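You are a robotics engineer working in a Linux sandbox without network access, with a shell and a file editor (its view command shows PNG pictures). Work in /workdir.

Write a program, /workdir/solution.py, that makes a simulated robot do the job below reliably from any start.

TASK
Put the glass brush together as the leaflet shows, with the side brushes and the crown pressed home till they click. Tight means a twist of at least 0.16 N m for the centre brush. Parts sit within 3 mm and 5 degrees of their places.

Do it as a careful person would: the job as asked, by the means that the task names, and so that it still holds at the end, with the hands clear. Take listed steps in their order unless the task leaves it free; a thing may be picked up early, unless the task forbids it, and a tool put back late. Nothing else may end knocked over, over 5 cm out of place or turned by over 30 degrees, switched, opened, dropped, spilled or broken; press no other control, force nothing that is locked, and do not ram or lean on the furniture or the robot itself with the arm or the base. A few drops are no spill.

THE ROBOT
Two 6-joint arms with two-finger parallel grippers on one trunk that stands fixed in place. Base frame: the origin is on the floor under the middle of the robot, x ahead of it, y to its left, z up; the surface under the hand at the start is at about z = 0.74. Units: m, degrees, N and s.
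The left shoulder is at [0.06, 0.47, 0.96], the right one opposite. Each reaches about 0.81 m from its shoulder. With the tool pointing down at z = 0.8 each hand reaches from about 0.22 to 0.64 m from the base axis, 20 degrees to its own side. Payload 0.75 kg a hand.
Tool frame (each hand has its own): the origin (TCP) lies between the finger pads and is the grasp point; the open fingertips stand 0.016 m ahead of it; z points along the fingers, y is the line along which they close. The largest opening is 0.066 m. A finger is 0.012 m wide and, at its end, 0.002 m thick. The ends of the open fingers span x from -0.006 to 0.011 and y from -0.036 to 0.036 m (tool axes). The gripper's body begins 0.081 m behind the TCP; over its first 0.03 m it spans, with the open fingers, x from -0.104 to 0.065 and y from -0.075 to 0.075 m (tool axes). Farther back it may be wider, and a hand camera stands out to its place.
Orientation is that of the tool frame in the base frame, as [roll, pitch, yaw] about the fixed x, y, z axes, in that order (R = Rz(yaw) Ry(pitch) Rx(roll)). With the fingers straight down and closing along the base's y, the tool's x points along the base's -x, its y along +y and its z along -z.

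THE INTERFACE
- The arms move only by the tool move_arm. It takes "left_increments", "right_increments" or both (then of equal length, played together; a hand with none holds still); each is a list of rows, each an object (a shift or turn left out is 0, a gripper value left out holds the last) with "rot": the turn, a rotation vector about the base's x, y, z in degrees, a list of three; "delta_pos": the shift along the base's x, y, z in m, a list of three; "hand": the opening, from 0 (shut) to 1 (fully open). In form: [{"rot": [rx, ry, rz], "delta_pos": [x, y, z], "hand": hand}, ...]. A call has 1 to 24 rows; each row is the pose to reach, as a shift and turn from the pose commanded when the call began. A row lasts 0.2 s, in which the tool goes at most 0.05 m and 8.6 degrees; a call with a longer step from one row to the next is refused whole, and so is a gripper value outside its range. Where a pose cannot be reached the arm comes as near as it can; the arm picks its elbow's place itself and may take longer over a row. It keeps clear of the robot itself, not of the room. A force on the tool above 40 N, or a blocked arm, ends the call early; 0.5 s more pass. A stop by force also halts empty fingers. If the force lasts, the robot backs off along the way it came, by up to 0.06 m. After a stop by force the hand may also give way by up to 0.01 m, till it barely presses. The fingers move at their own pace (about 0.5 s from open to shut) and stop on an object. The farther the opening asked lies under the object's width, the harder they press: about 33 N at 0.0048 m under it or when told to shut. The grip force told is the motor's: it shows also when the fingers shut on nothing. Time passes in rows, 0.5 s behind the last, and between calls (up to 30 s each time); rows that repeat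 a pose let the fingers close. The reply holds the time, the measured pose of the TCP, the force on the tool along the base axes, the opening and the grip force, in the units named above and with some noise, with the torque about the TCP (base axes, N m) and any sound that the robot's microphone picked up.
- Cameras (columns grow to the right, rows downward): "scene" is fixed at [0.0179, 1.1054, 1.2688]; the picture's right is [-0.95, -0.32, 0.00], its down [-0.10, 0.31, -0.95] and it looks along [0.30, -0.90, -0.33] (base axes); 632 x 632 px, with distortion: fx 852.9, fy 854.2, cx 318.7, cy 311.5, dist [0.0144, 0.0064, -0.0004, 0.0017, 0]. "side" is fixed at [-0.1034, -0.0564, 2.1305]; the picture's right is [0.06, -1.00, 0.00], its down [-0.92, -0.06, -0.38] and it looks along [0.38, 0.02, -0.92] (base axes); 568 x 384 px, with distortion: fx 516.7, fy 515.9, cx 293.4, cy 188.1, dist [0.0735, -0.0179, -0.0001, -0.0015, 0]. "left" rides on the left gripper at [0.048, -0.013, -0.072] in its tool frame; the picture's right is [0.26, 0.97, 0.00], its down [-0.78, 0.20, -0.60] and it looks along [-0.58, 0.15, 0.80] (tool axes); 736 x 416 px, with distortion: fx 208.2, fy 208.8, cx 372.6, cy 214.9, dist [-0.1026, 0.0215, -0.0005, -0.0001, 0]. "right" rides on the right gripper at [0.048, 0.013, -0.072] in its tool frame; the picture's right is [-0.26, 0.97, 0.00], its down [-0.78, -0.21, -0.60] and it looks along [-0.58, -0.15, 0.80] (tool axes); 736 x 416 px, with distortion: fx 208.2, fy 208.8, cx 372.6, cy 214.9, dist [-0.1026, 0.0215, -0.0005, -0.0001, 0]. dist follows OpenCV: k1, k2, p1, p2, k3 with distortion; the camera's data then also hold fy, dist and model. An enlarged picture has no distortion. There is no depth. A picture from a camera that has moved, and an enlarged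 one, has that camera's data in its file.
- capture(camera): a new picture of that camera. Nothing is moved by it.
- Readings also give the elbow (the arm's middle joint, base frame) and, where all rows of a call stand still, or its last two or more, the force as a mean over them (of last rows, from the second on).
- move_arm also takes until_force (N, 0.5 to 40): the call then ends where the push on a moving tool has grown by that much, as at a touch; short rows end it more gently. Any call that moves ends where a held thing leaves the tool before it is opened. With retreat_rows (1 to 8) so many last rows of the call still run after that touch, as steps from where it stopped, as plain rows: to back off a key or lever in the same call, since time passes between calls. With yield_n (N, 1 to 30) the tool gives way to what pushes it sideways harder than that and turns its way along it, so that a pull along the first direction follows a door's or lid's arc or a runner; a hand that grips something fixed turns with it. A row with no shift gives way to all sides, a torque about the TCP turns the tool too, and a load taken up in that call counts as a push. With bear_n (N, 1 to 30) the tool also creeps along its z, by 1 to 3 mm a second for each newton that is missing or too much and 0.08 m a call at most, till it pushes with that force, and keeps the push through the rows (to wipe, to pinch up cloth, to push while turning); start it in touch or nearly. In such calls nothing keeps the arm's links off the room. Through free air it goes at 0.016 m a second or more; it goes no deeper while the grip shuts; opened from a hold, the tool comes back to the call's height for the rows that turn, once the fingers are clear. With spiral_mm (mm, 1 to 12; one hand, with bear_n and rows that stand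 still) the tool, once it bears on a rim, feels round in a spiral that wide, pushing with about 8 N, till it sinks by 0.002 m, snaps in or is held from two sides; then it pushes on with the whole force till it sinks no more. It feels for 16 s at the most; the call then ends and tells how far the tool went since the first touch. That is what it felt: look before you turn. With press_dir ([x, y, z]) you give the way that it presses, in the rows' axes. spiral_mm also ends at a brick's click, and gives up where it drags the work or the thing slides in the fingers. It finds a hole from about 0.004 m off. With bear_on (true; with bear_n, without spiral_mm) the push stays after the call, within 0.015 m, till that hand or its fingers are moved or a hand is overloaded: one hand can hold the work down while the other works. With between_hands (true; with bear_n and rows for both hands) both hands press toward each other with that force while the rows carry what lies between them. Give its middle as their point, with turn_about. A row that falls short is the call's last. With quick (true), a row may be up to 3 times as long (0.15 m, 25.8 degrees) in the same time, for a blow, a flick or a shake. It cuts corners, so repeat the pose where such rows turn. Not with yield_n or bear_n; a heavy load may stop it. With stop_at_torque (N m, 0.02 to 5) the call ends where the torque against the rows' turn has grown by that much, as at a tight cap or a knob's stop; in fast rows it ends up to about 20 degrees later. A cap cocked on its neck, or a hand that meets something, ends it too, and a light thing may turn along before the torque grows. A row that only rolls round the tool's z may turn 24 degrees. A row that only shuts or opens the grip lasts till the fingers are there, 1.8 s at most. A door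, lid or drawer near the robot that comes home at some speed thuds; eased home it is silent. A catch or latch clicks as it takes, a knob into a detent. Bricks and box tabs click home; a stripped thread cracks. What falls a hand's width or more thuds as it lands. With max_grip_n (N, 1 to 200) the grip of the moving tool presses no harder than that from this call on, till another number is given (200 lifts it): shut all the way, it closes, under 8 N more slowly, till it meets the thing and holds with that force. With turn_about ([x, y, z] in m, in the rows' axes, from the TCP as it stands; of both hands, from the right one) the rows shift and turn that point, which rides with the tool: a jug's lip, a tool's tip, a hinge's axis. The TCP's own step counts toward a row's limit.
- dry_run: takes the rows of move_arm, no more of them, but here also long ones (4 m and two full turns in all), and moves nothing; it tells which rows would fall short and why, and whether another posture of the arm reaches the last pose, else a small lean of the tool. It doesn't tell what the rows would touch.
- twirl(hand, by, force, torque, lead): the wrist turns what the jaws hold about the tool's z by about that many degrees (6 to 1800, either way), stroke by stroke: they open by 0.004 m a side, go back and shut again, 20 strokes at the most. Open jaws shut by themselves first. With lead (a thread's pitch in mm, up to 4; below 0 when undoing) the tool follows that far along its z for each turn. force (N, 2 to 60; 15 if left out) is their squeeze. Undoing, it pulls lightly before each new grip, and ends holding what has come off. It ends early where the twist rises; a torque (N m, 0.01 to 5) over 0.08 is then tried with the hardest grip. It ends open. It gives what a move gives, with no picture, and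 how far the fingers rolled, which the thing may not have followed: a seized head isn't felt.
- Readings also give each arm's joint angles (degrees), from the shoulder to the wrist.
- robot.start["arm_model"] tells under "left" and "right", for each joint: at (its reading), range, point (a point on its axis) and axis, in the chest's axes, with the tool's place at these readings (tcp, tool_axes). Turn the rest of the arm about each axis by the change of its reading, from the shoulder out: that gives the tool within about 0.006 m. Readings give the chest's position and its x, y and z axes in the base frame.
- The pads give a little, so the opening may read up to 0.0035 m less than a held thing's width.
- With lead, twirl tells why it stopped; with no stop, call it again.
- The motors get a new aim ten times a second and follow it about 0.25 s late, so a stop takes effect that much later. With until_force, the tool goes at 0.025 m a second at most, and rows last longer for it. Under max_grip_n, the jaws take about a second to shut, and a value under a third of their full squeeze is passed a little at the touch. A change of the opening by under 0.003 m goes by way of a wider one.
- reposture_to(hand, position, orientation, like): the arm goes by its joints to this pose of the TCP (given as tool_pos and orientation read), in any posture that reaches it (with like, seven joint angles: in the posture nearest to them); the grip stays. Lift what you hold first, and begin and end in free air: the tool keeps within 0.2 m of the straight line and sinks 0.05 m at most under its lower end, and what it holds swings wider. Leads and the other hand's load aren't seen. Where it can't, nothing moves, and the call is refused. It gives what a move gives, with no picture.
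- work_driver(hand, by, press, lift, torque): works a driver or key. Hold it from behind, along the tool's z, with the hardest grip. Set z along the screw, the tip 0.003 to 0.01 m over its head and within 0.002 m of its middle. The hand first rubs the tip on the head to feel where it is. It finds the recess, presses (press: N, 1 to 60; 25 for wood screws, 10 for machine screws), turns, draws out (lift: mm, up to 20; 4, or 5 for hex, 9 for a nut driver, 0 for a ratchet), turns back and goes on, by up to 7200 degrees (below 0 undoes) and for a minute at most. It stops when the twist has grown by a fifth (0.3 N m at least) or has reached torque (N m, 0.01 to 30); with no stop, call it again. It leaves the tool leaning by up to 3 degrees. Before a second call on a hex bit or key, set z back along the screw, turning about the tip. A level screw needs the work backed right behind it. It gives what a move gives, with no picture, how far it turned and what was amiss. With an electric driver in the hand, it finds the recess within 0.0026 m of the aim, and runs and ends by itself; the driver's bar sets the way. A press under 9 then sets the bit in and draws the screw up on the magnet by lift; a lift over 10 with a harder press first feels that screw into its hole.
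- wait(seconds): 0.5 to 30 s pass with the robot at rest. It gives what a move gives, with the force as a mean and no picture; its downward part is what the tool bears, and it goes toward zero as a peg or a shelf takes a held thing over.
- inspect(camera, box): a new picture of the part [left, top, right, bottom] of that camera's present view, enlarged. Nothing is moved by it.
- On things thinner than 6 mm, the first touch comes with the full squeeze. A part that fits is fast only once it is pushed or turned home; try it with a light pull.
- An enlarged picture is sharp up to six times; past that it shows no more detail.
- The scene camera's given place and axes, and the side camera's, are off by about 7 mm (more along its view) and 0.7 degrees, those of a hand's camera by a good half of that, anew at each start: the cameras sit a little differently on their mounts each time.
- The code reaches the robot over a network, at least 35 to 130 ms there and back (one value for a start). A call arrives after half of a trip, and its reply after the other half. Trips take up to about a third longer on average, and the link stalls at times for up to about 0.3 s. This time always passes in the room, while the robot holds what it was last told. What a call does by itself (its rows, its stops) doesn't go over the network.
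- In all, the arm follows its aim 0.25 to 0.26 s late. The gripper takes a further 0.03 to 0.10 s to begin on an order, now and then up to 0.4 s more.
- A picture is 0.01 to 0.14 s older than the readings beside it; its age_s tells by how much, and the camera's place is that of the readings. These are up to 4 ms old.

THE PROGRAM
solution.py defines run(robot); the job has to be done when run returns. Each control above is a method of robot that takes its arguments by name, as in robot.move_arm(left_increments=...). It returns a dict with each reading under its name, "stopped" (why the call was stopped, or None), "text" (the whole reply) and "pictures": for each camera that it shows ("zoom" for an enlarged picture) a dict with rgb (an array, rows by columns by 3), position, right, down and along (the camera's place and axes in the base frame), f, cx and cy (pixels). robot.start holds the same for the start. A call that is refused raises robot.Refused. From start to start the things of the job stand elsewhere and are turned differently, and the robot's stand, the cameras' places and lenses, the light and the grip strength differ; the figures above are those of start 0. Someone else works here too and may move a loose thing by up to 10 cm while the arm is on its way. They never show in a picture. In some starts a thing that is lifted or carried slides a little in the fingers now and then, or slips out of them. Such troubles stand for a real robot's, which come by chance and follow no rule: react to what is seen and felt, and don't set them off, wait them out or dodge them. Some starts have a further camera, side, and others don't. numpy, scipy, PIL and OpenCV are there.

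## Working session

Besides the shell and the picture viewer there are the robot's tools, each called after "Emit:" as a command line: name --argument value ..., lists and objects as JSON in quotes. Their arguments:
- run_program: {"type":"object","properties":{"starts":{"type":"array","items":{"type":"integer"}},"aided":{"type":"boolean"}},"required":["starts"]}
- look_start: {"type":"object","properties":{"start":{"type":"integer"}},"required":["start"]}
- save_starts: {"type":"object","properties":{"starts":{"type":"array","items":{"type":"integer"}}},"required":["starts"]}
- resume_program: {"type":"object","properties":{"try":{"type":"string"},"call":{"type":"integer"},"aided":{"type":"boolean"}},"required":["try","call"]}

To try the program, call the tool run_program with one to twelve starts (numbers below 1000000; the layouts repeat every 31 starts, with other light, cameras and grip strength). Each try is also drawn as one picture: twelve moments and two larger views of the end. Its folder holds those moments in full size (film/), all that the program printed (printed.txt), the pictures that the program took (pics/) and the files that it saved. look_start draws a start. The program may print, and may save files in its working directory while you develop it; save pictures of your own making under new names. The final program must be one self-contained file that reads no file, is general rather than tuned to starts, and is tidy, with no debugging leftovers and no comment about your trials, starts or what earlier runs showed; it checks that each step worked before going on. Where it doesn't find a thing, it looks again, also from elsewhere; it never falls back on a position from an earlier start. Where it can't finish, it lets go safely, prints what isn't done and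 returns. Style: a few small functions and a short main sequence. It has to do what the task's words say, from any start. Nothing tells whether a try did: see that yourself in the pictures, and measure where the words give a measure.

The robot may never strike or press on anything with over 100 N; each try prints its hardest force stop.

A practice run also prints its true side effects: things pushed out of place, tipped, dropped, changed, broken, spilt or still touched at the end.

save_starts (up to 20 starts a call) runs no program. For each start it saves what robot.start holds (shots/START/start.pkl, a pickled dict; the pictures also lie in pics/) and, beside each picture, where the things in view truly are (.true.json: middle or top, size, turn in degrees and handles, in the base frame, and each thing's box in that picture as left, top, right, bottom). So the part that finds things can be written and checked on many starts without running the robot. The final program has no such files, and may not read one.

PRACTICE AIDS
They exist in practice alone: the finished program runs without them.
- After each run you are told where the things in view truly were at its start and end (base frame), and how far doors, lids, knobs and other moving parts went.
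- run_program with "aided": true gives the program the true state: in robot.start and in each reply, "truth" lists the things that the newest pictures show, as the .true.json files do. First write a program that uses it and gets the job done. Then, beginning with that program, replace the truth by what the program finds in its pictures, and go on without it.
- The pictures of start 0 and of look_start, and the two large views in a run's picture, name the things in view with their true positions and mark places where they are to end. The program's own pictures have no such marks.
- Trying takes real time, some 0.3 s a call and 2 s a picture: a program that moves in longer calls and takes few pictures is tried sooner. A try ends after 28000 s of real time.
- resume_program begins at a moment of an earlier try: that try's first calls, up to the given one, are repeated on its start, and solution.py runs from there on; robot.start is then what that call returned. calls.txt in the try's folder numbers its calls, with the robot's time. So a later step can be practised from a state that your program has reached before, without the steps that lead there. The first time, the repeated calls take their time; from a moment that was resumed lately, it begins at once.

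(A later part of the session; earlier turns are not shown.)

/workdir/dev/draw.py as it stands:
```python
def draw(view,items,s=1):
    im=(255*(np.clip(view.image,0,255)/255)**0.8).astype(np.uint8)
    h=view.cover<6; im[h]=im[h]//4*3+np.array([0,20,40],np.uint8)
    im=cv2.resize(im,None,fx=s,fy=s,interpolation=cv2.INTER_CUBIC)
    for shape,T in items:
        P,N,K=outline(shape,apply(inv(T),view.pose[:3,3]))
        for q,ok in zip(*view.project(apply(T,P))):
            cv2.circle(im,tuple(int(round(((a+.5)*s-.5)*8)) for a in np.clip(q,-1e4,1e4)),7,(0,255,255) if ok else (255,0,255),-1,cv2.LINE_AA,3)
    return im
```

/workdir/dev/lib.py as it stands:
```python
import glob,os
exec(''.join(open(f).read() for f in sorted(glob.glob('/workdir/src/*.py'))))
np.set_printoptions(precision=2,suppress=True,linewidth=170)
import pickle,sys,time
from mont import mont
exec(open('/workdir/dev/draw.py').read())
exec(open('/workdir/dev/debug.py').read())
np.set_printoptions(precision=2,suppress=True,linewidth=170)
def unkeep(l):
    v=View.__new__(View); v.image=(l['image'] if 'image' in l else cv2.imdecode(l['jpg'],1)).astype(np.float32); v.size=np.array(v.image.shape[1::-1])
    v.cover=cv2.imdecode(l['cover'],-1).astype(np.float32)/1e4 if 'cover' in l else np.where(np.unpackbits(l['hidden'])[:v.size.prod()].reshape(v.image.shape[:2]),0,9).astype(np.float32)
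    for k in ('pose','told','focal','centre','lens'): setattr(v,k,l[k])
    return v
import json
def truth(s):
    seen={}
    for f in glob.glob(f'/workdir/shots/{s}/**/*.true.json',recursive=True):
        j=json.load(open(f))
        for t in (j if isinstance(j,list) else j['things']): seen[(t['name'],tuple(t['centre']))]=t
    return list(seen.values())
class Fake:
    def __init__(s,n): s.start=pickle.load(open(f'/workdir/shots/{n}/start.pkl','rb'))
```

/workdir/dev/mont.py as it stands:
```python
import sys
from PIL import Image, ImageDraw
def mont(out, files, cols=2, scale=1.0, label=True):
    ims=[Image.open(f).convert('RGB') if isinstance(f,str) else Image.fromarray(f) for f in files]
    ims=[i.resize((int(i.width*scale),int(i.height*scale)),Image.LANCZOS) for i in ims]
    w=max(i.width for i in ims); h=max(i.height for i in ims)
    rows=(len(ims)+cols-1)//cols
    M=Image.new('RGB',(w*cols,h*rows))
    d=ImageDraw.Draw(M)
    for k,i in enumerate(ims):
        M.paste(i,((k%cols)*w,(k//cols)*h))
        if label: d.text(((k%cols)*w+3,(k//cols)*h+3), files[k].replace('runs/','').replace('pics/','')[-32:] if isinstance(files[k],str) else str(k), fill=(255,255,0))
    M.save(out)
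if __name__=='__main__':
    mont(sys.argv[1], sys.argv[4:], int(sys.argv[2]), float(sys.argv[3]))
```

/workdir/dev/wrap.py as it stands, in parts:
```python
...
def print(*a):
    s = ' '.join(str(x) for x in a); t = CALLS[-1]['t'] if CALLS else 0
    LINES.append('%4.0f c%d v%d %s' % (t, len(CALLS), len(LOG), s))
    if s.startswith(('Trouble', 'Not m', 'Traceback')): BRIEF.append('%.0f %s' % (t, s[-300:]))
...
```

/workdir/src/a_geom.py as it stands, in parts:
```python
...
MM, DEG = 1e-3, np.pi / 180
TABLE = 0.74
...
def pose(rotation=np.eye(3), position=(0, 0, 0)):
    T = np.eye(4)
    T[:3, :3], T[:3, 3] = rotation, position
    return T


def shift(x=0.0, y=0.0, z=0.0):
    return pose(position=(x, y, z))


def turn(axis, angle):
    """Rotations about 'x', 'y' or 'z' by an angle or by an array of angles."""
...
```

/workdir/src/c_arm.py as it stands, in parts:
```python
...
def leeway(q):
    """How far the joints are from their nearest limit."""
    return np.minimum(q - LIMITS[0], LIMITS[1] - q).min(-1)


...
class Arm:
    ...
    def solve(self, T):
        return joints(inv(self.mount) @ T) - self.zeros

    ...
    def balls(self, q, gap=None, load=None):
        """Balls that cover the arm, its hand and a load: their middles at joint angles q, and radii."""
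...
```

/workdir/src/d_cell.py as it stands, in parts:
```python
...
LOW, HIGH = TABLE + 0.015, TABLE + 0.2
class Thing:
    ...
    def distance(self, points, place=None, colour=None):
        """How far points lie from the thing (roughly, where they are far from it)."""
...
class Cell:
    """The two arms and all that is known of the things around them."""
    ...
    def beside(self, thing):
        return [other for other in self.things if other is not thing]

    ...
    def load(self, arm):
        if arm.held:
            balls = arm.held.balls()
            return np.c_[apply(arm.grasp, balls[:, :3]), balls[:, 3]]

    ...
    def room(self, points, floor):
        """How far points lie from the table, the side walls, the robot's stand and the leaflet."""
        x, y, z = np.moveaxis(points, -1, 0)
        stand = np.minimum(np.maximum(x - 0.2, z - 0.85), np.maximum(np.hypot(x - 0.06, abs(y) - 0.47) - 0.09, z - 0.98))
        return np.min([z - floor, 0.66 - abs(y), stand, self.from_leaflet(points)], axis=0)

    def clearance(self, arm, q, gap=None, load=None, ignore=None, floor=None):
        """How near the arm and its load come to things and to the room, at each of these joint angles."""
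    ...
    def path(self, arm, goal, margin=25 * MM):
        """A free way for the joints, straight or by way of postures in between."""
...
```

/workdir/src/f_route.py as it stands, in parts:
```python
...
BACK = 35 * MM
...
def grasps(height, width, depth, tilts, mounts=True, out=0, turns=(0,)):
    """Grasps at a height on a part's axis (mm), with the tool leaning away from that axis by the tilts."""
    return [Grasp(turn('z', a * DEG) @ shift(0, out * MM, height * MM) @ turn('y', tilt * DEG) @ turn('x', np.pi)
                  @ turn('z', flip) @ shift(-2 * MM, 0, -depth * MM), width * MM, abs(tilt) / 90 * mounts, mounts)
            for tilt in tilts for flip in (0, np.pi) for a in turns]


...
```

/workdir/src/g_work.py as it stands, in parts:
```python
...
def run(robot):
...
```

Emit:
run_program --starts '[0,3,4,5,6,8,9,10,11,12,13,14]' --aided true

```text
start 0: the program ran to its end; ended at 1450 s after 514 calls; force stops 0; side effects: none; picture: runs/018_start0/film.png
truly, at the start (base frame, m): brush base middle [0.444, -0.076, 0.763], turned -86.0 degrees; guide ring middle [0.478, -0.444, 0.754], turned 84.0 degrees; centre brush middle [0.563, -0.223, 0.827], turned 56.0 degrees; crown brush middle [0.352, -0.223, 0.767], turned 101.0 degrees; side brush middle [0.363, 0.31, 0.819], turned -31.0 degrees; side brush middle [0.526, 0.063, 0.819], turned -153.0 degrees; side brush middle [0.341, 0.023, 0.763], turned 79.0 degrees; side brush middle [0.411, 0.2, 0.771], turned 98.0 degrees; side brush board middle [0.433, 0.185, 0.753], turned -92.0 degrees; centre brush board middle [0.435, -0.34, 0.752], turned -90.0 degrees
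truly, at the end (base frame, m): brush base middle [0.445, -0.076, 0.763], turned -85.0 degrees; guide ring middle [0.446, -0.077, 0.908], turned -176.0 degrees; centre brush middle [0.445, -0.076, 0.857], turned 80.0 degrees; crown brush middle [0.445, -0.076, 0.951], turned -149.0 degrees; side brush middle [0.401, -0.039, 0.843], turned 49.0 degrees; side brush middle [0.483, -0.032, 0.843], turned 175.0 degrees; side brush middle [0.408, -0.12, 0.843], turned -86.0 degrees; side brush middle [0.489, -0.114, 0.843], turned 96.0 degrees; centre brush board middle [0.435, -0.34, 0.752], turned -90.0 degrees; side brush board middle [0.435, 0.183, 0.753], turned -92.0 degrees
mounted 7 cpu 161 |

start 3: the program ran to its end; ended at 1341 s after 496 calls; force stops 0; side effects: none; picture: runs/018_start3/film.png
truly, at the start (base frame, m): brush base middle [0.405, -0.11, 0.763], turned -90.0 degrees; guide ring middle [0.337, -0.546, 0.752], turned -36.0 degrees; centre brush middle [0.413, -0.315, 0.835], turned 1.0 degrees; crown brush middle [0.462, -0.238, 0.759], turned 109.0 degrees; side brush middle [0.416, 0.244, 0.819], turned -63.0 degrees; side brush middle [0.467, 0.164, 0.771], turned -30.0 degrees; side brush middle [0.467, 0.041, 0.77], turned 158.0 degrees; side brush middle [0.354, 0.023, 0.819], turned -21.0 degrees; side brush board middle [0.385, 0.14, 0.753], turned -90.0 degrees; centre brush board middle [0.387, -0.411, 0.752], turned -105.0 degrees; glass brush leaflet middle [0.677, -0.2, 0.873], turned -82.0 degrees
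truly, at the end (base frame, m): brush base middle [0.405, -0.11, 0.763], turned -90.0 degrees; guide ring middle [0.405, -0.11, 0.908], turned -90.0 degrees; centre brush middle [0.405, -0.11, 0.857], turned 13.0 degrees; crown brush middle [0.405, -0.11, 0.951], turned 123.0 degrees; side brush middle [0.364, -0.069, 0.843], turned -20.0 degrees; side brush middle [0.365, -0.151, 0.843], turned 17.0 degrees; side brush middle [0.446, -0.069, 0.843], turned 20.0 degrees; side brush middle [0.447, -0.151, 0.843], turned 64.0 degrees; centre brush board middle [0.387, -0.411, 0.752], turned -105.0 degrees
mounted 7 cpu 109 |

start 4: the program ran to its end; ended at 1511 s after 557 calls; force stops 0; side effects: none; picture: runs/018_start4/film.png
truly, at the start (base frame, m): brush base middle [0.355, -0.11, 0.763], turned -90.0 degrees; guide ring middle [0.337, -0.521, 0.754], turned -80.0 degrees; centre brush middle [0.446, -0.25, 0.827], turned 24.0 degrees; crown brush middle [0.244, -0.411, 0.767], turned -51.0 degrees; side brush middle [0.32, 0.267, 0.819], turned -34.0 degrees; side brush middle [0.579, 0.161, 0.763], turned -177.0 degrees; side brush middle [0.466, 0.051, 0.819], turned 162.0 degrees; side brush middle [0.353, 0.027, 0.819], turned -136.0 degrees; side brush board middle [0.335, 0.14, 0.753], turned -90.0 degrees; centre brush board middle [0.303, -0.41, 0.752], turned -69.0 degrees; glass brush leaflet middle [0.654, -0.073, 0.873], turned -103.0 degrees
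truly, at the end (base frame, m): brush base middle [0.356, -0.11, 0.763], turned -90.0 degrees; guide ring middle [0.356, -0.11, 0.908], turned -179.0 degrees; centre brush middle [0.356, -0.11, 0.857], turned 49.0 degrees; crown brush middle [0.356, -0.11, 0.951], turned -136.0 degrees; side brush middle [0.315, -0.069, 0.843], turned 54.0 degrees; side brush middle [0.397, -0.069, 0.843], turned 22.0 degrees; side brush middle [0.315, -0.151, 0.843], turned 114.0 degrees; side brush middle [0.397, -0.151, 0.843], turned -32.0 degrees; centre brush board middle [0.303, -0.41, 0.752], turned -69.0 degrees
mounted 7 cpu 124 | 1112 Trouble: the blue brush does not go in.

start 5: the program ran to its end; ended at 1397 s after 483 calls; force stops 0; side effects: none; picture: runs/018_start5/film.png
truly, at the start (base frame, m): brush base middle [0.355, -0.06, 0.763], turned -90.0 degrees; guide ring middle [0.359, -0.392, 0.754], turned 67.0 degrees; centre brush middle [0.442, -0.201, 0.827], turned 101.0 degrees; crown brush middle [0.272, -0.192, 0.759], turned 44.0 degrees; side brush middle [0.44, 0.151, 0.819], turned -19.0 degrees; side brush middle [0.448, 0.283, 0.819], turned -53.0 degrees; side brush middle [0.302, 0.064, 0.819], turned 81.0 degrees; side brush middle [0.351, 0.283, 0.771], turned 102.0 degrees; glass brush leaflet middle [0.642, -0.095, 0.873], turned -85.0 degrees; centre brush board middle [0.389, -0.389, 0.752], turned -105.0 degrees; side brush board middle [0.338, 0.202, 0.753], turned -88.0 degrees
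truly, at the end (base frame, m): brush base middle [0.356, -0.06, 0.763], turned -89.0 degrees; guide ring middle [0.356, -0.06, 0.908], turned -89.0 degrees; centre brush middle [0.356, -0.06, 0.857], turned 142.0 degrees; crown brush middle [0.356, -0.06, 0.951], turned 58.0 degrees; side brush middle [0.315, -0.02, 0.843], turned -24.0 degrees; side brush middle [0.397, -0.019, 0.843], turned 162.0 degrees; side brush middle [0.316, -0.102, 0.843], turned 58.0 degrees; side brush middle [0.398, -0.101, 0.843], turned 57.0 degrees; centre brush board middle [0.389, -0.389, 0.752], turned -105.0 degrees; side brush board middle [0.338, 0.202, 0.753], turned -88.0 degrees
mounted 7 cpu 144 |

start 6: the program ran to its end; ended at 1522 s after 539 calls; force stops 0; side effects: none; picture: runs/018_start6/film.png
truly, at the start (base frame, m): brush base middle [0.446, -0.001, 0.763], turned -88.0 degrees; guide ring middle [0.518, -0.342, 0.754], turned 75.0 degrees; centre brush middle [0.553, -0.22, 0.827], turned 83.0 degrees; crown brush middle [0.601, -0.138, 0.759], turned -56.0 degrees; side brush middle [0.483, 0.387, 0.819], turned -27.0 degrees; side brush middle [0.559, 0.294, 0.819], turned 86.0 degrees; side brush middle [0.439, 0.239, 0.773], turned 34.0 degrees; side brush middle [0.366, 0.132, 0.819], turned 169.0 degrees; side brush board middle [0.422, 0.24, 0.753], turned -94.0 degrees; centre brush board middle [0.429, -0.269, 0.752], turned -91.0 degrees
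truly, at the end (base frame, m): brush base middle [0.444, 0.004, 0.763], turned -92.0 degrees; guide ring middle [0.444, 0.004, 0.908], turned 178.0 degrees; centre brush middle [0.444, 0.004, 0.857], turned 125.0 degrees; crown brush middle [0.444, 0.004, 0.951], turned -53.0 degrees; side brush middle [0.404, 0.046, 0.843], turned -63.0 degrees; side brush middle [0.486, 0.043, 0.843], turned 58.0 degrees; side brush middle [0.401, -0.036, 0.843], turned -8.0 degrees; side brush middle [0.483, -0.039, 0.843], turned -138.0 degrees; centre brush board middle [0.429, -0.27, 0.752], turned -91.0 degrees; side brush board middle [0.422, 0.24, 0.753], turned -94.0 degrees
mounted 7 cpu 200 |

start 8: the program ran to its end; ended at 1425 s after 517 calls; force stops 0; side effects: none; picture: runs/018_start8/film.png
truly, at the start (base frame, m): brush base middle [0.436, -0.113, 0.763], turned -90.0 degrees; guide ring middle [0.529, -0.457, 0.753], turned -176.0 degrees; centre brush middle [0.576, -0.311, 0.827], turned -135.0 degrees; crown brush middle [0.371, -0.305, 0.767], turned 12.0 degrees; side brush middle [0.394, 0.247, 0.819], turned 94.0 degrees; side brush middle [0.536, 0.251, 0.819], turned -34.0 degrees; side brush middle [0.486, 0.032, 0.819], turned -42.0 degrees; side brush middle [0.571, 0.138, 0.819], turned -173.0 degrees; side brush board middle [0.435, 0.14, 0.753], turned -90.0 degrees; centre brush board middle [0.424, -0.411, 0.752], turned -90.0 degrees
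truly, at the end (base frame, m): brush base middle [0.437, -0.114, 0.763], turned -90.0 degrees; guide ring middle [0.437, -0.114, 0.908], turned 90.0 degrees; centre brush middle [0.437, -0.114, 0.857], turned -104.0 degrees; crown brush middle [0.437, -0.114, 0.951], turned 26.0 degrees; side brush middle [0.478, -0.155, 0.843], turned 98.0 degrees; side brush middle [0.479, -0.073, 0.843], turned -20.0 degrees; side brush middle [0.396, -0.155, 0.843], turned -9.0 degrees; side brush middle [0.397, -0.073, 0.843], turned 160.0 degrees; centre brush board middle [0.424, -0.411, 0.752], turned -90.0 degrees
mounted 7 cpu 104 |

start 9: the program ran to its end; ended at 1376 s after 512 calls; force stops 0; side effects: none; picture: runs/018_start9/film.png
truly, at the start (base frame, m): brush base middle [0.478, 0.01, 0.763], turned -54.0 degrees; guide ring middle [0.432, -0.429, 0.753], turned -25.0 degrees; centre brush middle [0.485, -0.247, 0.835], turned -141.0 degrees; crown brush middle [0.575, -0.221, 0.759], turned -51.0 degrees; side brush middle [0.358, 0.237, 0.771], turned 128.0 degrees; side brush middle [0.578, 0.204, 0.819], turned 94.0 degrees; side brush middle [0.457, 0.38, 0.819], turned 65.0 degrees; side brush middle [0.54, 0.351, 0.819], turned -13.0 degrees; side brush board middle [0.435, 0.24, 0.753], turned -90.0 degrees; centre brush board middle [0.435, -0.29, 0.752], turned -90.0 degrees
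truly, at the end (base frame, m): brush base middle [0.479, 0.009, 0.763], turned -55.0 degrees; guide ring middle [0.479, 0.01, 0.908], turned 35.0 degrees; centre brush middle [0.479, 0.009, 0.857], turned -55.0 degrees; crown brush middle [0.479, 0.009, 0.951], turned -60.0 degrees; side brush middle [0.536, 0.0, 0.843], turned -55.0 degrees; side brush middle [0.469, -0.048, 0.843], turned 154.0 degrees; side brush middle [0.488, 0.066, 0.843], turned 75.0 degrees; side brush middle [0.421, 0.019, 0.843], turned -43.0 degrees; centre brush board middle [0.435, -0.29, 0.752], turned -90.0 degrees; side brush board middle [0.435, 0.24, 0.753], turned -90.0 degrees
mounted 7 cpu 111 |

start 10: the program ran to its end; ended at 1602 s after 560 calls; force stops 0; side effects: none; picture: runs/018_start10/film.png
truly, at the start (base frame, m): brush base middle [0.438, -0.083, 0.763], turned -114.0 degrees; guide ring middle [0.369, -0.413, 0.754], turned 51.0 degrees; centre brush middle [0.414, -0.268, 0.835], turned -93.0 degrees; crown brush middle [0.297, -0.255, 0.767], turned -9.0 degrees; side brush middle [0.518, 0.203, 0.819], turned -49.0 degrees; side brush middle [0.299, 0.122, 0.771], turned -41.0 degrees; side brush middle [0.473, 0.311, 0.819], turned 2.0 degrees; side brush middle [0.368, 0.328, 0.819], turned 87.0 degrees; side brush board middle [0.323, 0.195, 0.753], turned -91.0 degrees; centre brush board middle [0.366, -0.346, 0.752], turned -93.0 degrees; glass brush leaflet middle [0.695, -0.011, 0.873], turned -89.0 degrees
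truly, at the end (base frame, m): brush base middle [0.439, -0.083, 0.763], turned -113.0 degrees; guide ring middle [0.44, -0.082, 0.908], turned 157.0 degrees; centre brush middle [0.439, -0.083, 0.857], turned -89.0 degrees; crown brush middle [0.439, -0.083, 0.951], turned -136.0 degrees; side brush middle [0.461, -0.137, 0.843], turned -76.0 degrees; side brush middle [0.386, -0.105, 0.843], turned 55.0 degrees; side brush middle [0.493, -0.061, 0.843], turned -104.0 degrees; side brush middle [0.417, -0.029, 0.843], turned -50.0 degrees; centre brush board middle [0.366, -0.346, 0.752], turned -93.0 degrees; side brush board middle [0.326, 0.193, 0.753], turned -92.0 degrees
mounted 7 cpu 160 | 1303 Trouble: the blue brush is not where it should be.

start 11: the program ran to its end; ended at 1175 s after 396 calls; force stops 0; side effects: none; picture: runs/018_start11/film.png
truly, at the start (base frame, m): brush base middle [0.39, -0.009, 0.763], turned 4.0 degrees; guide ring middle [0.535, -0.36, 0.754], turned -152.0 degrees; centre brush middle [0.479, -0.164, 0.835], turned -91.0 degrees; crown brush middle [0.518, 0.029, 0.759], turned 94.0 degrees; side brush middle [0.375, 0.331, 0.771], turned -93.0 degrees; side brush middle [0.573, 0.335, 0.819], turned -114.0 degrees; side brush middle [0.529, 0.208, 0.771], turned -162.0 degrees; side brush middle [0.554, 0.097, 0.819], turned 122.0 degrees; side brush board middle [0.45, 0.245, 0.753], turned -92.0 degrees; centre brush board middle [0.444, -0.29, 0.752], turned -85.0 degrees; glass brush leaflet middle [0.762, 0.008, 0.873], turned -86.0 degrees
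truly, at the end (base frame, m): brush base middle [0.387, -0.006, 0.763], turned 2.0 degrees; guide ring middle [0.535, -0.36, 0.754], turned -152.0 degrees; centre brush middle [0.387, -0.006, 0.857], turned -66.0 degrees; crown brush middle [0.518, 0.029, 0.759], turned 94.0 degrees; side brush middle [0.375, 0.331, 0.771], turned -93.0 degrees; side brush middle [0.573, 0.335, 0.819], turned -114.0 degrees; side brush middle [0.529, 0.208, 0.771], turned -162.0 degrees; side brush middle [0.554, 0.097, 0.819], turned 122.0 degrees; centre brush board middle [0.444, -0.29, 0.752], turned -85.0 degrees; side brush board middle [0.45, 0.245, 0.753], turned -92.0 degrees
mounted 1 cpu 140 | 642 Trouble: no hand can bring the crown to its place. 745 Trouble: no hand can bring the crown to its place. 835 Trouble: no hand can bring the crown to its place. 948 Trouble: no hand can bring the crown to its place. 1073 Trouble: no hand can bring the crown to its place. 1165 Trouble: no hand can bring the crown to its place. 1165 Not mounted: crown, red brush, red brush, blue brush, blue brush, guide ring

start 12: the program ran to its end; ended at 1630 s after 591 calls; force stops 0; side effects: none; picture: runs/018_start12/film.png
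truly, at the start (base frame, m): brush base middle [0.405, -0.11, 0.763], turned -90.0 degrees; guide ring middle [0.347, -0.483, 0.754], turned -40.0 degrees; centre brush middle [0.311, -0.273, 0.835], turned 67.0 degrees; crown brush middle [0.479, -0.242, 0.759], turned 157.0 degrees; side brush middle [0.313, 0.154, 0.773], turned 26.0 degrees; side brush middle [0.306, 0.366, 0.763], turned 35.0 degrees; side brush middle [0.375, 0.02, 0.819], turned 149.0 degrees; side brush middle [0.434, 0.27, 0.763], turned -85.0 degrees; side brush board middle [0.386, 0.141, 0.753], turned -90.0 degrees; centre brush board middle [0.313, -0.378, 0.752], turned -87.0 degrees; glass brush leaflet middle [0.693, -0.1, 0.873], turned -101.0 degrees
truly, at the end (base frame, m): brush base middle [0.406, -0.109, 0.763], turned -89.0 degrees; guide ring middle [0.405, -0.11, 0.908], turned -90.0 degrees; centre brush middle [0.406, -0.109, 0.857], turned 83.0 degrees; crown brush middle [0.406, -0.109, 0.951], turned 173.0 degrees; side brush middle [0.365, -0.069, 0.843], turned -77.0 degrees; side brush middle [0.365, -0.151, 0.843], turned 146.0 degrees; side brush middle [0.447, -0.068, 0.843], turned 178.0 degrees; side brush middle [0.447, -0.15, 0.843], turned -51.0 degrees; centre brush board middle [0.313, -0.378, 0.752], turned -87.0 degrees
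mounted 7 cpu 131 |

start 13: the program ran to its end; ended at 1465 s after 503 calls; force stops 0; side effects: none; picture: runs/018_start13/film.png
truly, at the start (base frame, m): brush base middle [0.405, -0.06, 0.763], turned -90.0 degrees; guide ring middle [0.455, -0.412, 0.754], turned -170.0 degrees; centre brush middle [0.545, -0.287, 0.827], turned -9.0 degrees; crown brush middle [0.317, -0.196, 0.759], turned -129.0 degrees; side brush middle [0.471, 0.151, 0.819], turned -94.0 degrees; side brush middle [0.47, 0.066, 0.819], turned 76.0 degrees; side brush middle [0.491, 0.243, 0.819], turned 167.0 degrees; side brush middle [0.392, 0.278, 0.771], turned 166.0 degrees; side brush board middle [0.375, 0.206, 0.753], turned -93.0 degrees; centre brush board middle [0.385, -0.34, 0.752], turned -90.0 degrees; glass brush leaflet middle [0.687, 0.008, 0.873], turned -99.0 degrees
truly, at the end (base frame, m): brush base middle [0.407, -0.059, 0.763], turned -88.0 degrees; guide ring middle [0.407, -0.058, 0.908], turned -88.0 degrees; centre brush middle [0.407, -0.059, 0.857], turned -12.0 degrees; crown brush middle [0.407, -0.059, 0.951], turned 1.0 degrees; side brush middle [0.365, -0.019, 0.843], turned -98.0 degrees; side brush middle [0.447, -0.017, 0.843], turned 70.0 degrees; side brush middle [0.367, -0.101, 0.843], turned -136.0 degrees; side brush middle [0.449, -0.099, 0.843], turned -168.0 degrees; centre brush board middle [0.381, -0.338, 0.752], turned -89.0 degrees; side brush board middle [0.375, 0.206, 0.753], turned -93.0 degrees
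mounted 7 cpu 160 |

start 14: the program ran to its end; ended at 1482 s after 523 calls; force stops 0; side effects: none; picture: runs/018_start14/film.png
truly, at the start (base frame, m): brush base middle [0.426, -0.053, 0.763], turned -83.0 degrees; guide ring middle [0.435, -0.452, 0.752], turned 45.0 degrees; centre brush middle [0.395, -0.245, 0.835], turned -173.0 degrees; crown brush middle [0.281, -0.158, 0.759], turned -154.0 degrees; side brush middle [0.415, 0.323, 0.819], turned 72.0 degrees; side brush middle [0.52, 0.151, 0.819], turned -149.0 degrees; side brush middle [0.413, 0.107, 0.771], turned 65.0 degrees; side brush middle [0.499, 0.278, 0.819], turned -93.0 degrees; side brush board middle [0.385, 0.19, 0.753], turned -90.0 degrees; centre brush board middle [0.372, -0.346, 0.752], turned -91.0 degrees
truly, at the end (base frame, m): brush base middle [0.427, -0.053, 0.763], turned -82.0 degrees; guide ring middle [0.426, -0.053, 0.908], turned -172.0 degrees; centre brush middle [0.427, -0.053, 0.857], turned -91.0 degrees; crown brush middle [0.427, -0.053, 0.951], turned 90.0 degrees; side brush middle [0.473, -0.088, 0.843], turned 14.0 degrees; side brush middle [0.462, -0.007, 0.843], turned -158.0 degrees; side brush middle [0.392, -0.1, 0.843], turned 64.0 degrees; side brush middle [0.38, -0.019, 0.843], turned -141.0 degrees; centre brush board middle [0.372, -0.346, 0.752], turned -91.0 degrees; side brush board middle [0.385, 0.19, 0.753], turned -90.0 degrees
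mounted 7 cpu 157 |
```

```bash
cd /workdir; grep -v " find " runs/018_start11/lines.txt | cut -c1-190 | head -70; grep "find crown" runs/018_start11/lines.txt | head -5
```

```text
 209 c51 v0 calib [0.6 0.4 0.3 0.3 0.4 0.3] max [1.4 0.9 0.6 0.7 1.  0.5] last [0.1 0.1] x 2.4
 317 c69 v10 take centre brush right 15 True cost 0.46
 328 c72 v10  see centre 1 mid [-0.4 -0.4  0. ] rot [-0.  -0.1 -0. ] s0.73 n233
 335 c76 v11   grip t335 [0.2 0.5 0.3] F [2.2 2.8 1.2] w28.9 
 371 c85 v11  see centre 2 mid [-0.1  1.   1.7] rot [ 0.1 -0.2  0. ] s0.60 n561
 371 c85 v13  see base 2 mid [ 0.4 -0.7 -1.3] rot [-0.1 -0.  -0. ] s0.67 n572
 378 c89 v13   hover t378 [-1.1 -0.6 -1.9] F [ 1.3  0.4 -0.6] w28.9 
 380 c90 v13   down t380 [0.8 0.3 0. ] F [3.3 3.8 2.9] w28.9 
 410 c100 v13  see base 2 mid [ 0.2 -0.2  0.3] rot [-0.1  0.  -0. ] s0.75 n634
 410 c100 v15  see centre 2 mid [ 0.4 -0.2  0.1] rot [ 0.2 -0.  -0. ] s0.61 n626
 410 c100 v15   above seat 0.1
 410 c100 v15 strokes right 20 19
 431 c105 v15  see base 1 mid [0.4 0.4 0.6] rot [ 0.3 -0.1  0.1] s0.81 n390
 443 c110 v16   stroke 129.6 M [0.32, 0.08, 0.18] F [ -9.8 -17.8   5.6] [-2.2  2.7 -0.7] None
 451 c113 v16  see base 1 mid [-2.1  2.2 -0.2] rot [ 0.  -0.  -2.1] s0.80 n346
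 460 c116 v17   stroke 129.6 M [0.13, 0.06, 0.18] F [-11.  -19.7   5.9] [-0.4  0.6 -0.6] None
 467 c119 v17  see base 1 mid [0.3 0.1 0.2] rot [-0.  0. -0.] s0.80 n346
 478 c124 v18   stroke 129.6 M [0.56, -0.1, 0.19] F [-10.  -18.4   2.8] [-1.   0.6 -2.8] None
 486 c127 v18  see base 1 mid [-0.2  0.2 -0.1] rot [ 0.  0. -0.] s0.79 n348
 496 c132 v19   stroke 129.6 M [0.46, 0.02, 0.13] F [-10.5 -20.7   4.4] [-0.9  1.5 -1.1] None
 504 c135 v19  see base 1 mid [-0.8  0.8  0.2] rot [ 0.   0.  -0.8] s0.82 n347
 514 c138 v20   stroke 129.6 M [0.22, 0.0, 0.17] F [-10.5 -19.1   8.9] [-0.1  0.5  0.5] None
 521 c141 v20  see base 1 mid [ 0.   0.1 -0.3] rot [-0.  -0.  -0.1] s0.81 n346
 533 c146 v21   stroke 129.6 M [0.23, 0.02, 0.18] F [ -9.6 -17.4   7.5] [ 0.2  0.3 -1.1] None
 540 c149 v21  see base 1 mid [0.  0.3 0.2] rot [ 0.   0.  -0.1] s0.82 n344
 551 c154 v22   stroke 129.6 M [0.51, -0.1, 0.17] F [ -9.7 -18.9   2.5] [ 0.   0.3 -1.2] None
 558 c157 v22  see base 1 mid [ 0.2 -0.1 -0.2] rot [-0.   0.  -0.1] s0.82 n342
 567 c160 v23   stroke 129.6 M [0.1, 0.08, 0.16] F [-10.5 -19.9   5.9] [0.2 0.4 0.2] None
 575 c163 v23  see base 1 mid [0.1 0.1 0.1] rot [ 0. -0. -0.] s0.83 n339
 583 c167 v24   stroke 43.2 M [0.12, -0.46, -0.28] F [-8.4 -8.7 -0.4] [-0.5  0.   0.2] stopped in row 8 (ri
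 588 c170 v24  see base 1 mid [-0.5 -0.5  0.3] rot [0.  0.  0.5] s0.79 n341
 596 c175 v25    tighten M [0.02, 0.02, 0.42] F [15.7 15.5  5.4] [ 0.1 -0.5  0.8 -0.2 -0.7  1.8] w28.9
 596 c175 v25   stroke 0.0 M [0.02, 0.02, 0.42] F [15.7 15.5  5.4] [ 0.3  0.2 -0.8] False
 623 c185 v25  see base 2 mid [ 0.1  0.5 -1.3] rot [-0.1  0.   0.3] s0.77 n627
 623 c185 v27  see centre 2 mid [0.2 0.  0. ] rot [ 0.1 -0.  -0. ] s0.57 n609
 623 c185 v27   above seat 0.0
 623 c185 v27 The centre brush is mounted.
 642 c190 v29 Trouble: no hand can bring the crown to its place.
 745 c212 v39 Trouble: no hand can bring the crown to its place.
 835 c231 v49 Trouble: no hand can bring the crown to its place.
 948 c251 v59 Trouble: no hand can bring the crown to its place.
1073 c276 v69 Trouble: no hand can bring the crown to its place.
1165 c295 v79 Trouble: no hand can bring the crown to its place.
1165 c295 v79 Not mounted: crown, red brush, red brush, blue brush, blue brush, guide ring
 270 c65 v8  find crown 8 [523.1  28.3 759.2] up-0.98 s0.40 105
 642 c190 v27  find crown 2 [523.5  31.1 758.9] up1.00 s0.66 130
 715 c208 v37  find crown 8 [525.4  29.4 757.1] up-0.96 s0.50 121
 745 c212 v37  find crown 2 [523.5  31.2 758.7] up1.00 s0.58 104
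 809 c228 v47  find crown 8 [523.8  32.2 761.5] up1.00 s0.49 127
```

View /workdir/runs/018_start11/film.png

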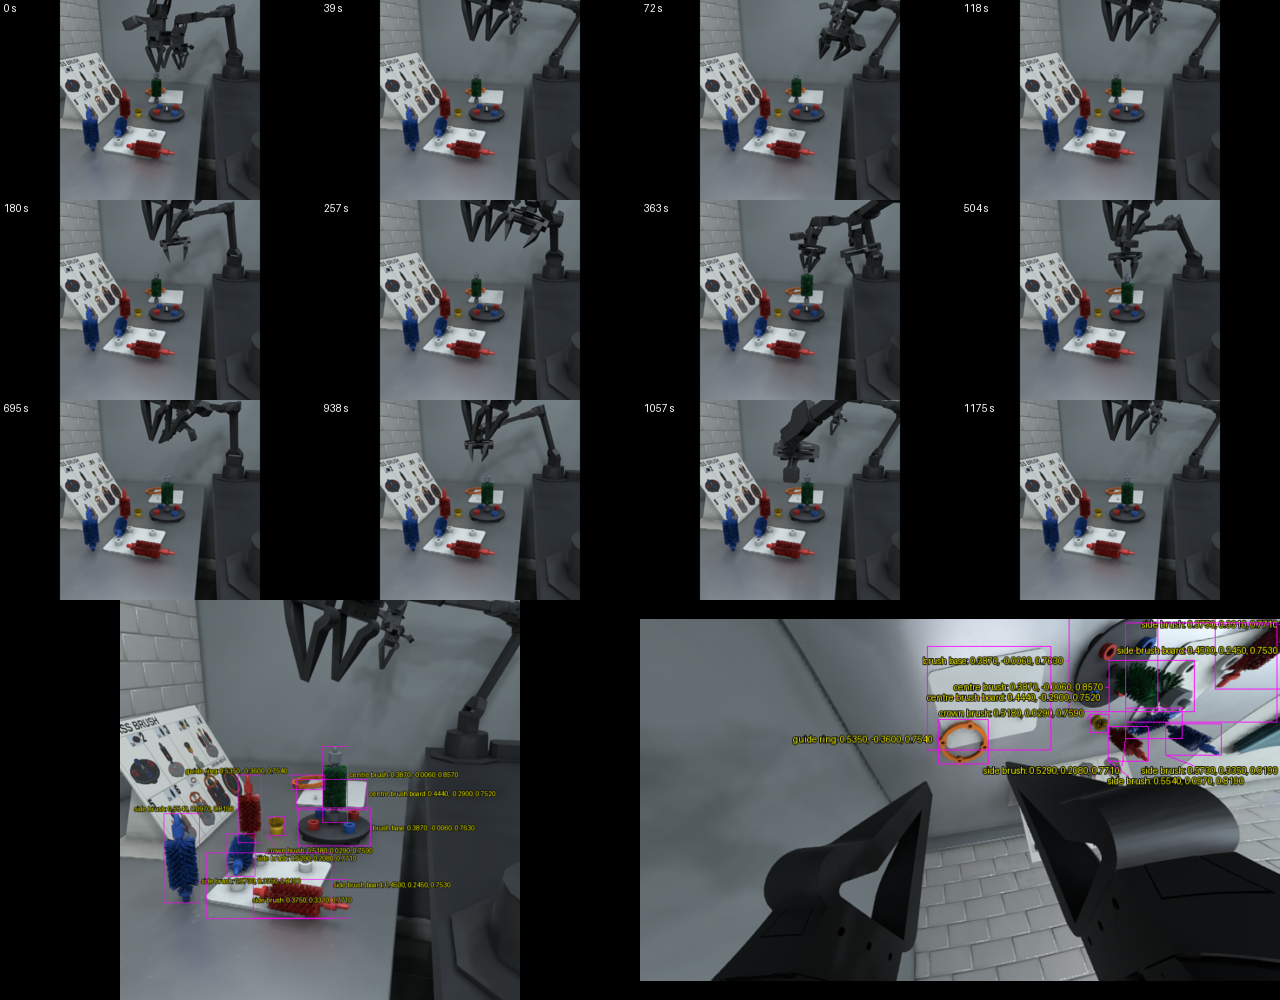

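```bash
cd /workdir; export PYTHONPATH=$PYTHONPATH:dev; cat >> dev/lib.py <<'E'
def restore(run,k,start=None):
    S=pickle.load(open(f'/workdir/runs/{run}/states.pkl','rb'))[k]
    n=int(run.split('start')[1])%31
    cell=Cell(Fake(n if os.path.exists(f'/workdir/shots/{n}') else 0))
    for a,d in zip(cell.arms,S['arms']): a.__dict__.update(d)
    cell.base=Thing('base',*S['base']); cell.loose=[Thing(n,p) for n,p in S['loose']]; cell.leaflet=S['leaflet']; cell.leaflet_width=0.48; cell.floor=LOW
    return cell
E
cat > dev/q3.py <<'E'
from lib import *
cell=restore('018_start11',2)
crown=[t for t in cell.loose if t.name=='crown'][0]
crown.pose=shift(0.5235,0.031,0.7404)
print(cell.leaflet[:3,3])
for arm in cell.arms:
  for tilt in range(0,91,5):
    best=[]
    for g in grasps(8,30,12,(tilt,)):
        T=crown.pose@turn('z',np.arange(0,360,3)*DEG)@g.pose
        q=arm.solve(np.array([T,T@shift(z=-BACK),shift(z=0.05)@T]))
        lw=leeway(q).min(0); ok=lw>1*DEG
        if not ok.any(): best.append(None); continue
        fr=cell.clearance(arm,q[:,ok],0.048,ignore=crown,floor=TABLE-4*MM).min(0)
        i=fr.argmax(); P,R=arm.balls(q[:,ok][:,i],0.048)
        who=min([((t.distance(P)-R).min(),t.name,np.unravel_index((t.distance(P)-R).argmin(),P.shape[:2])) for t in cell.beside(crown)]+[((cell.room(P,TABLE-4*MM)-R).min(),'room',np.unravel_index((cell.room(P,TABLE-4*MM)-R).argmin(),P.shape[:2]))])
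        best.append((int(ok.sum()),round(fr[i]*1000,1).item(),round(lw[ok][i]/DEG,1).item(),who[1],[int(v) for v in who[2]]))
    print(arm.side,tilt,best)
E
python3 dev/q3.py
```

```text
[ 0.67 -0.    0.74]
left 0 [None, None]
left 5 [None, None]
left 10 [None, None]
left 15 [None, None]
left 20 [(20, -0.1, 1.4, 'red brush', [0, 60]), (14, 4.3, 1.6, 'base', [0, 72])]
left 25 [(28, 6.5, 4.7, 'room', [0, 2]), (22, 5.7, 4.6, 'base', [0, 72])]
left 30 [(32, -0.2, 6.3, 'base', [1, 73]), (27, -2.8, 7.4, 'red brush', [0, 61])]
left 35 [(34, -1.8, 9.2, 'base', [1, 61]), (30, 0.5, 6.2, 'red brush', [0, 61])]
left 40 [(28, -1.7, 1.7, 'base', [1, 61]), (28, -2.1, 1.2, 'base', [0, 42])]
left 45 [(24, -11.9, 3.4, 'base', [1, 61]), (24, -11.6, 3.3, 'base', [1, 60])]
left 50 [(26, -10.0, 1.5, 'red brush', [0, 60]), (26, -7.5, 1.5, 'red brush', [0, 61])]
left 55 [(26, -3.3, 1.9, 'red brush', [2, 48]), (26, -19.3, 10.0, 'room', [0, 72])]
left 60 [(25, -8.6, 9.9, 'room', [0, 68]), (25, -33.0, 3.2, 'room', [0, 72])]
left 65 [(20, -18.0, 6.9, 'room', [0, 68]), (22, -46.6, 7.8, 'room', [0, 72])]
left 70 [(16, -27.4, 2.3, 'room', [0, 68]), (18, -60.1, 1.7, 'room', [0, 72])]
left 75 [(10, -36.6, 1.0, 'room', [0, 68]), (13, -73.1, 2.1, 'room', [0, 72])]
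left 80 [(1, -45.6, 1.3, 'room', [0, 68]), (4, -85.8, 1.2, 'room', [0, 72])]
left 85 [None, None]
left 90 [None, None]
right 0 [None, None]
right 5 [None, None]
right 10 [None, None]
right 15 [None, None]
right 20 [None, None]
right 25 [None, None]
right 30 [None, None]
right 35 [(12, -2.5, 1.5, 'base', [1, 67]), (9, 1.2, 1.4, 'base', [0, 15])]
right 40 [(17, 1.8, 1.4, 'base', [0, 44]), (14, -1.6, 1.7, 'base', [0, 15])]
right 45 [(13, -0.7, 1.7, 'base', [0, 44]), (13, -3.9, 1.8, 'base', [0, 15])]
right 50 [(12, -2.1, 1.0, 'base', [0, 44]), (12, -5.6, 1.0, 'room', [0, 72])]
right 55 [(12, -5.2, 1.9, 'base', [0, 47]), (12, -19.3, 2.8, 'room', [0, 72])]
right 60 [(14, -9.4, 4.3, 'base', [0, 47]), (14, -33.0, 4.6, 'room', [0, 72])]
right 65 [(10, -18.0, 3.6, 'room', [0, 68]), (11, -46.6, 1.9, 'room', [0, 72])]
right 70 [(4, -27.4, 1.5, 'room', [0, 68]), (5, -60.1, 1.3, 'room', [0, 72])]
right 75 [None, None]
right 80 [None, None]
right 85 [None, None]
right 90 [None, None]
```

```bash
cd /workdir; grep -B32 -A22 "Trouble" runs/018_start4/lines.txt | grep -v " find " | cut -c1-170; echo; grep -B14 -A18 "Trouble" runs/018_start10/lines.txt | cut -c1-170
```

```text
 865 c261 v44  see red br 2 mid [-1.2 -1.4  0.3] rot [ 0.  -0.3  0. ] s0.66 n329
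 865 c261 v46  see base 2 mid [-0.3  0.7  1.5] rot [ 0.1 -0.  -0.1] s0.66 n1499
 873 c265 v46   hover t873 [ 0.7  0.7 -0.5] F [ 0.4  1.  -1. ] w16.5 
 875 c266 v46   down t875 [ 2.6  4.3 15.3] F [ 7.5  5.8 16.5] w16.8 
 889 c270 v46  see red br 2 mid [0.5 0.7 1.9] rot [ 0.5  2.1 -0. ] s0.64 n299
 889 c270 v48  see base 2 mid [-0.1 -0.8 -0. ] rot [-0.  -0.   0.1] s0.65 n1518
 894 c272 v48   hover t894 [-0.5  0.  -0.4] F [ 2.1  0.7 -2.2] w16.5 
 897 c273 v48   down t897 [ 0.1 -1.   3.4] F [-1.  -0.3 -0.3] w16.5 
 898 c274 v48   press t898 [ 0.2 -1.   3.4] F [-4.7 -3.5  0.8] w16.5 
 899 c275 v48   press t899 [ 0.1 -1.   1.3] F [-6.5 -5.4  0.2] w16.5 
 901 c276 v48   press t901 [ 0.1 -0.8  0.4] F [-6.  -5.1  3.4] w16.5 
 902 c277 v48   press t902 [ 0.4 -0.1 -0.7] F [-10.3  -6.    7. ] w16.5 heard: snap
 933 c287 v48  see base 2 mid [ 0.3  0.6 -1. ] rot [ 0.1  0.3 -0.3] s0.56 n1381
 933 c287 v50  see red br 2 mid [0.3 0.  0.9] rot [ 0.  -0.1 -0. ] s0.63 n327
 933 c287 v50   above seat 0.9
 933 c287 v50 The red brush is mounted.
 970 c294 v52 take blue brush right 30 True cost 0.99
 982 c297 v52  see blue b 1 mid [-0.2  0.1 -0.4] rot [-0.  -0.1  0. ] s0.69 n191
 989 c301 v53   grip t989 [0.8 0.5 1.4] F [-0.6  1.1  0.7] w16.5 
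1025 c310 v53  see blue b 2 mid [-0.3  0.6  1.6] rot [-0.   0.6 -0. ] s0.67 n253
1025 c310 v55  see base 2 mid [-0.  -0.2  0.6] rot [-0.  -0.3  0.3] s0.60 n1964
1034 c314 v55   hover t1034 [-0.2  0.4 -0.7] F [ 0.   1.  -2.3] w16.5 
1036 c315 v55   down t1036 [ 5.4  4.5 16. ] F [-0.3 -2.8 13.2] w16.6 
1068 c323 v55  see blue b 2 mid [-2.8  1.7  3.3] rot [-4.   2.9 -0. ] s0.61 n293
1068 c323 v57  see base 2 mid [-0.1  0.5  0.2] rot [-0.   0.  -0.1] s0.56 n1834
1075 c326 v57   hover t1075 [0.1 0.7 0.5] F [ 0.6  0.9 -1. ] w16.3 
1078 c327 v57   down t1078 [ 4.   3.1 15.1] F [ 0.1  4.  16.6] w16.6 
1098 c333 v57  see blue b 2 mid [-1.6  1.4  2. ] rot [-1.4  1.2  0. ] s0.60 n256
1098 c333 v59  see base 2 mid [ 0.3 -0.   0.3] rot [ 0.  0. -0.] s0.55 n1725
1106 c337 v59   hover t1106 [-0.2 -0.7  0.3] F [-3.2 -7.5 -2.5] w16.3 
1109 c338 v59   down t1109 [ 5.2  4.9 14. ] F [ 1.5  1.6 14.5] w16.3 
1112 c340 v59 Trouble: the blue brush does not go in.
1240 c370 v67  see blue b 2 mid [-2.3  0.6  3.4] rot [-2.2  2.3  0. ] s0.71 n276
1240 c370 v69  see base 2 mid [0.5 0.2 0.3] rot [0.  0.1 0. ] s0.68 n1700
1246 c372 v69   hover t1246 [-0.7  0.4 -0.2] F [-0.2  0.3 -2.3] w16.3 
1249 c373 v69   down t1249 [0.  0.4 0.2] F [-1.3  4.6  2.8] w16.3 heard: snap
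1279 c382 v69  see base 2 mid [ 0.2 -0.  -0.8] rot [ 0.1 -0.1 -0.2] s0.59 n1424
1279 c382 v71  see blue b 2 mid [-0.5  0.1  0. ] rot [ 0.1 -0.5 -0. ] s0.69 n443
1279 c382 v71   above seat 0.0
1279 c382 v71 The blue brush is mounted.
1296 c386 v73 take blue brush left 45 True cost 1.57
1304 c388 v73  see blue b 1 mid [ 0.7  0.1 -0.4] rot [ 0.1 -0.   0. ] s0.64 n196
1308 c390 v74   grip t1308 [ 0.4  0.1 -0.3] F [-3.7  1.6 -0.1] w16.2 
1343 c399 v74  see blue b 2 mid [1.5 0.6 1.2] rot [ 0.1  0.7 -0. ] s0.55 n307
1343 c399 v76  see base 2 mid [-0.5  0.   0.4] rot [-0.2  0.2  0.1] s0.59 n1659
1349 c401 v76   hover t1349 [-0.7 -0.7  0.1] F [ 2.7 -2.8  0.3] w16.2 
1352 c402 v76   down t1352 [ 0.3 -0.8  1.4] F [-3.7  5.3 -1.2] w16.2 
1353 c403 v76   press t1353 [ 0.8 -0.7  1.2] F [-5.1  5.8  1.2] w16.2 
1354 c404 v76   press t1354 [ 0.7 -0.7  1.1] F [-0.6  1.1  4.1] w16.2 
1356 c405 v76   press t1356 [ 1.2 -0.7  0.3] F [-3.8  6.   6.9] w16.2 heard: snap

1143 c331 v59   grip t1143 [-0.1 -0.6  0.9] F [-2.  -5.4  0.6] w16.6 
1183 c343 v59  see blue b 2 mid [ 1.   1.1 -0.6] rot [ 0.  -0.4 -0. ] s0.64 n372
1183 c343 v61  see base 2 mid [-0.  -0.4  0.3] rot [ 0.1 -0.1 -0.1] s0.64 n1456
1191 c346 v61   hover t1191 [-0.5  0.1 -0.5] F [3.  3.1 0. ] w16.6 
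1194 c347 v61   down t1194 [-0.4  0.1  0.7] F [-1.6 -0.9  0.8] w16.6 heard: snap
1233 c359 v61  see base 2 mid [-0.2  0.3  0.1] rot [0.  0.1 0.1] s0.60 n1516
1233 c359 v63  see blue b 2 mid [-0.3  0.4  0.1] rot [-0.2 -0.4  0. ] s0.60 n466
1233 c359 v63   above seat 0.0
1233 c359 v63 The blue brush is mounted.
1256 c364 v63  find blue b 2 [471.1 313.3 819.1] up1.00 s0.66 310
1256 c364 v65 take blue brush left 45 True cost 1.26
1268 c367 v65  see blue b 1 mid [1.2 0.3 0.2] rot [-0.1  0.  -0. ] s0.58 n210
1275 c371 v66   grip t1275 [-0.9  0.2 -0.6] F [ 2.8 -1.9 -0.4] w16.6 
1303 c378 v66  see blue b 2 mid [-0.3  6.6  0.5] rot [ 3.4 -3.9 -0.1] s0.29 n390
1303 c378 v68 Trouble: the blue brush is not where it should be.
1385 c397 v76  find base 8 [439.6 -80.8 855.6] up1.00 s0.50 1427
1385 c397 v76  find guide  8 [ 371.3 -411.6  755.1] up1.00 s0.70 768
1440 c403 v76  see blue b 2 mid [0.1 1.4 0.7] rot [-0.4  1.1  0. ] s0.37 n376
1440 c403 v78  see base 2 mid [ 0.4 -0.5 -0.1] rot [0.1 0.2 0.1] s0.56 n1612
1452 c407 v78   hover t1452 [-0.7  0.2 -0.8] F [-8.8  8.7 -4.2] w16.6 
1454 c408 v78   down t1454 [ 1.  -1.   4.3] F [ 5.8 -5.9  0.7] w16.6 
1456 c409 v78   press t1456 [ 0.9 -1.1  4. ] F [ 6.2 -6.2  2.3] w16.6 
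1457 c410 v78   press t1457 [ 0.7 -1.1  2.3] F [ 0.4 -0.4  4. ] w16.6 
1458 c411 v78   press t1458 [ 0.8 -0.7  0.3] F [-3.   2.9  5. ] w16.6 
1459 c412 v78   press t1459 [ 0.2 -1.4 -0.9] F [-5.   5.5 11.7] w16.6 heard: snap
1482 c420 v78  see base 2 mid [ 0.3  0.2 -0.2] rot [0.  0.  0.2] s0.59 n1585
1482 c420 v80  see blue b 2 mid [-0.2  1.   0.1] rot [-0. -1. -0.] s0.50 n429
1482 c420 v80   above seat 0.1
1482 c420 v80 The blue brush is mounted.
1504 c424 v80  find guide  2 [ 372.  -411.7  754.4] up1.00 s0.64 368
1504 c424 v82 take guide ring right 30 True cost 1.05
1515 c427 v82  see guide  1 mid [0.  0.2 0. ] rot [-0.  -0.  -0.1] s0.80 n238
1522 c431 v83   grip t1522 [ 1.1 -0.3  0.5] F [0.8 1.2 0.4] w9.3 
```

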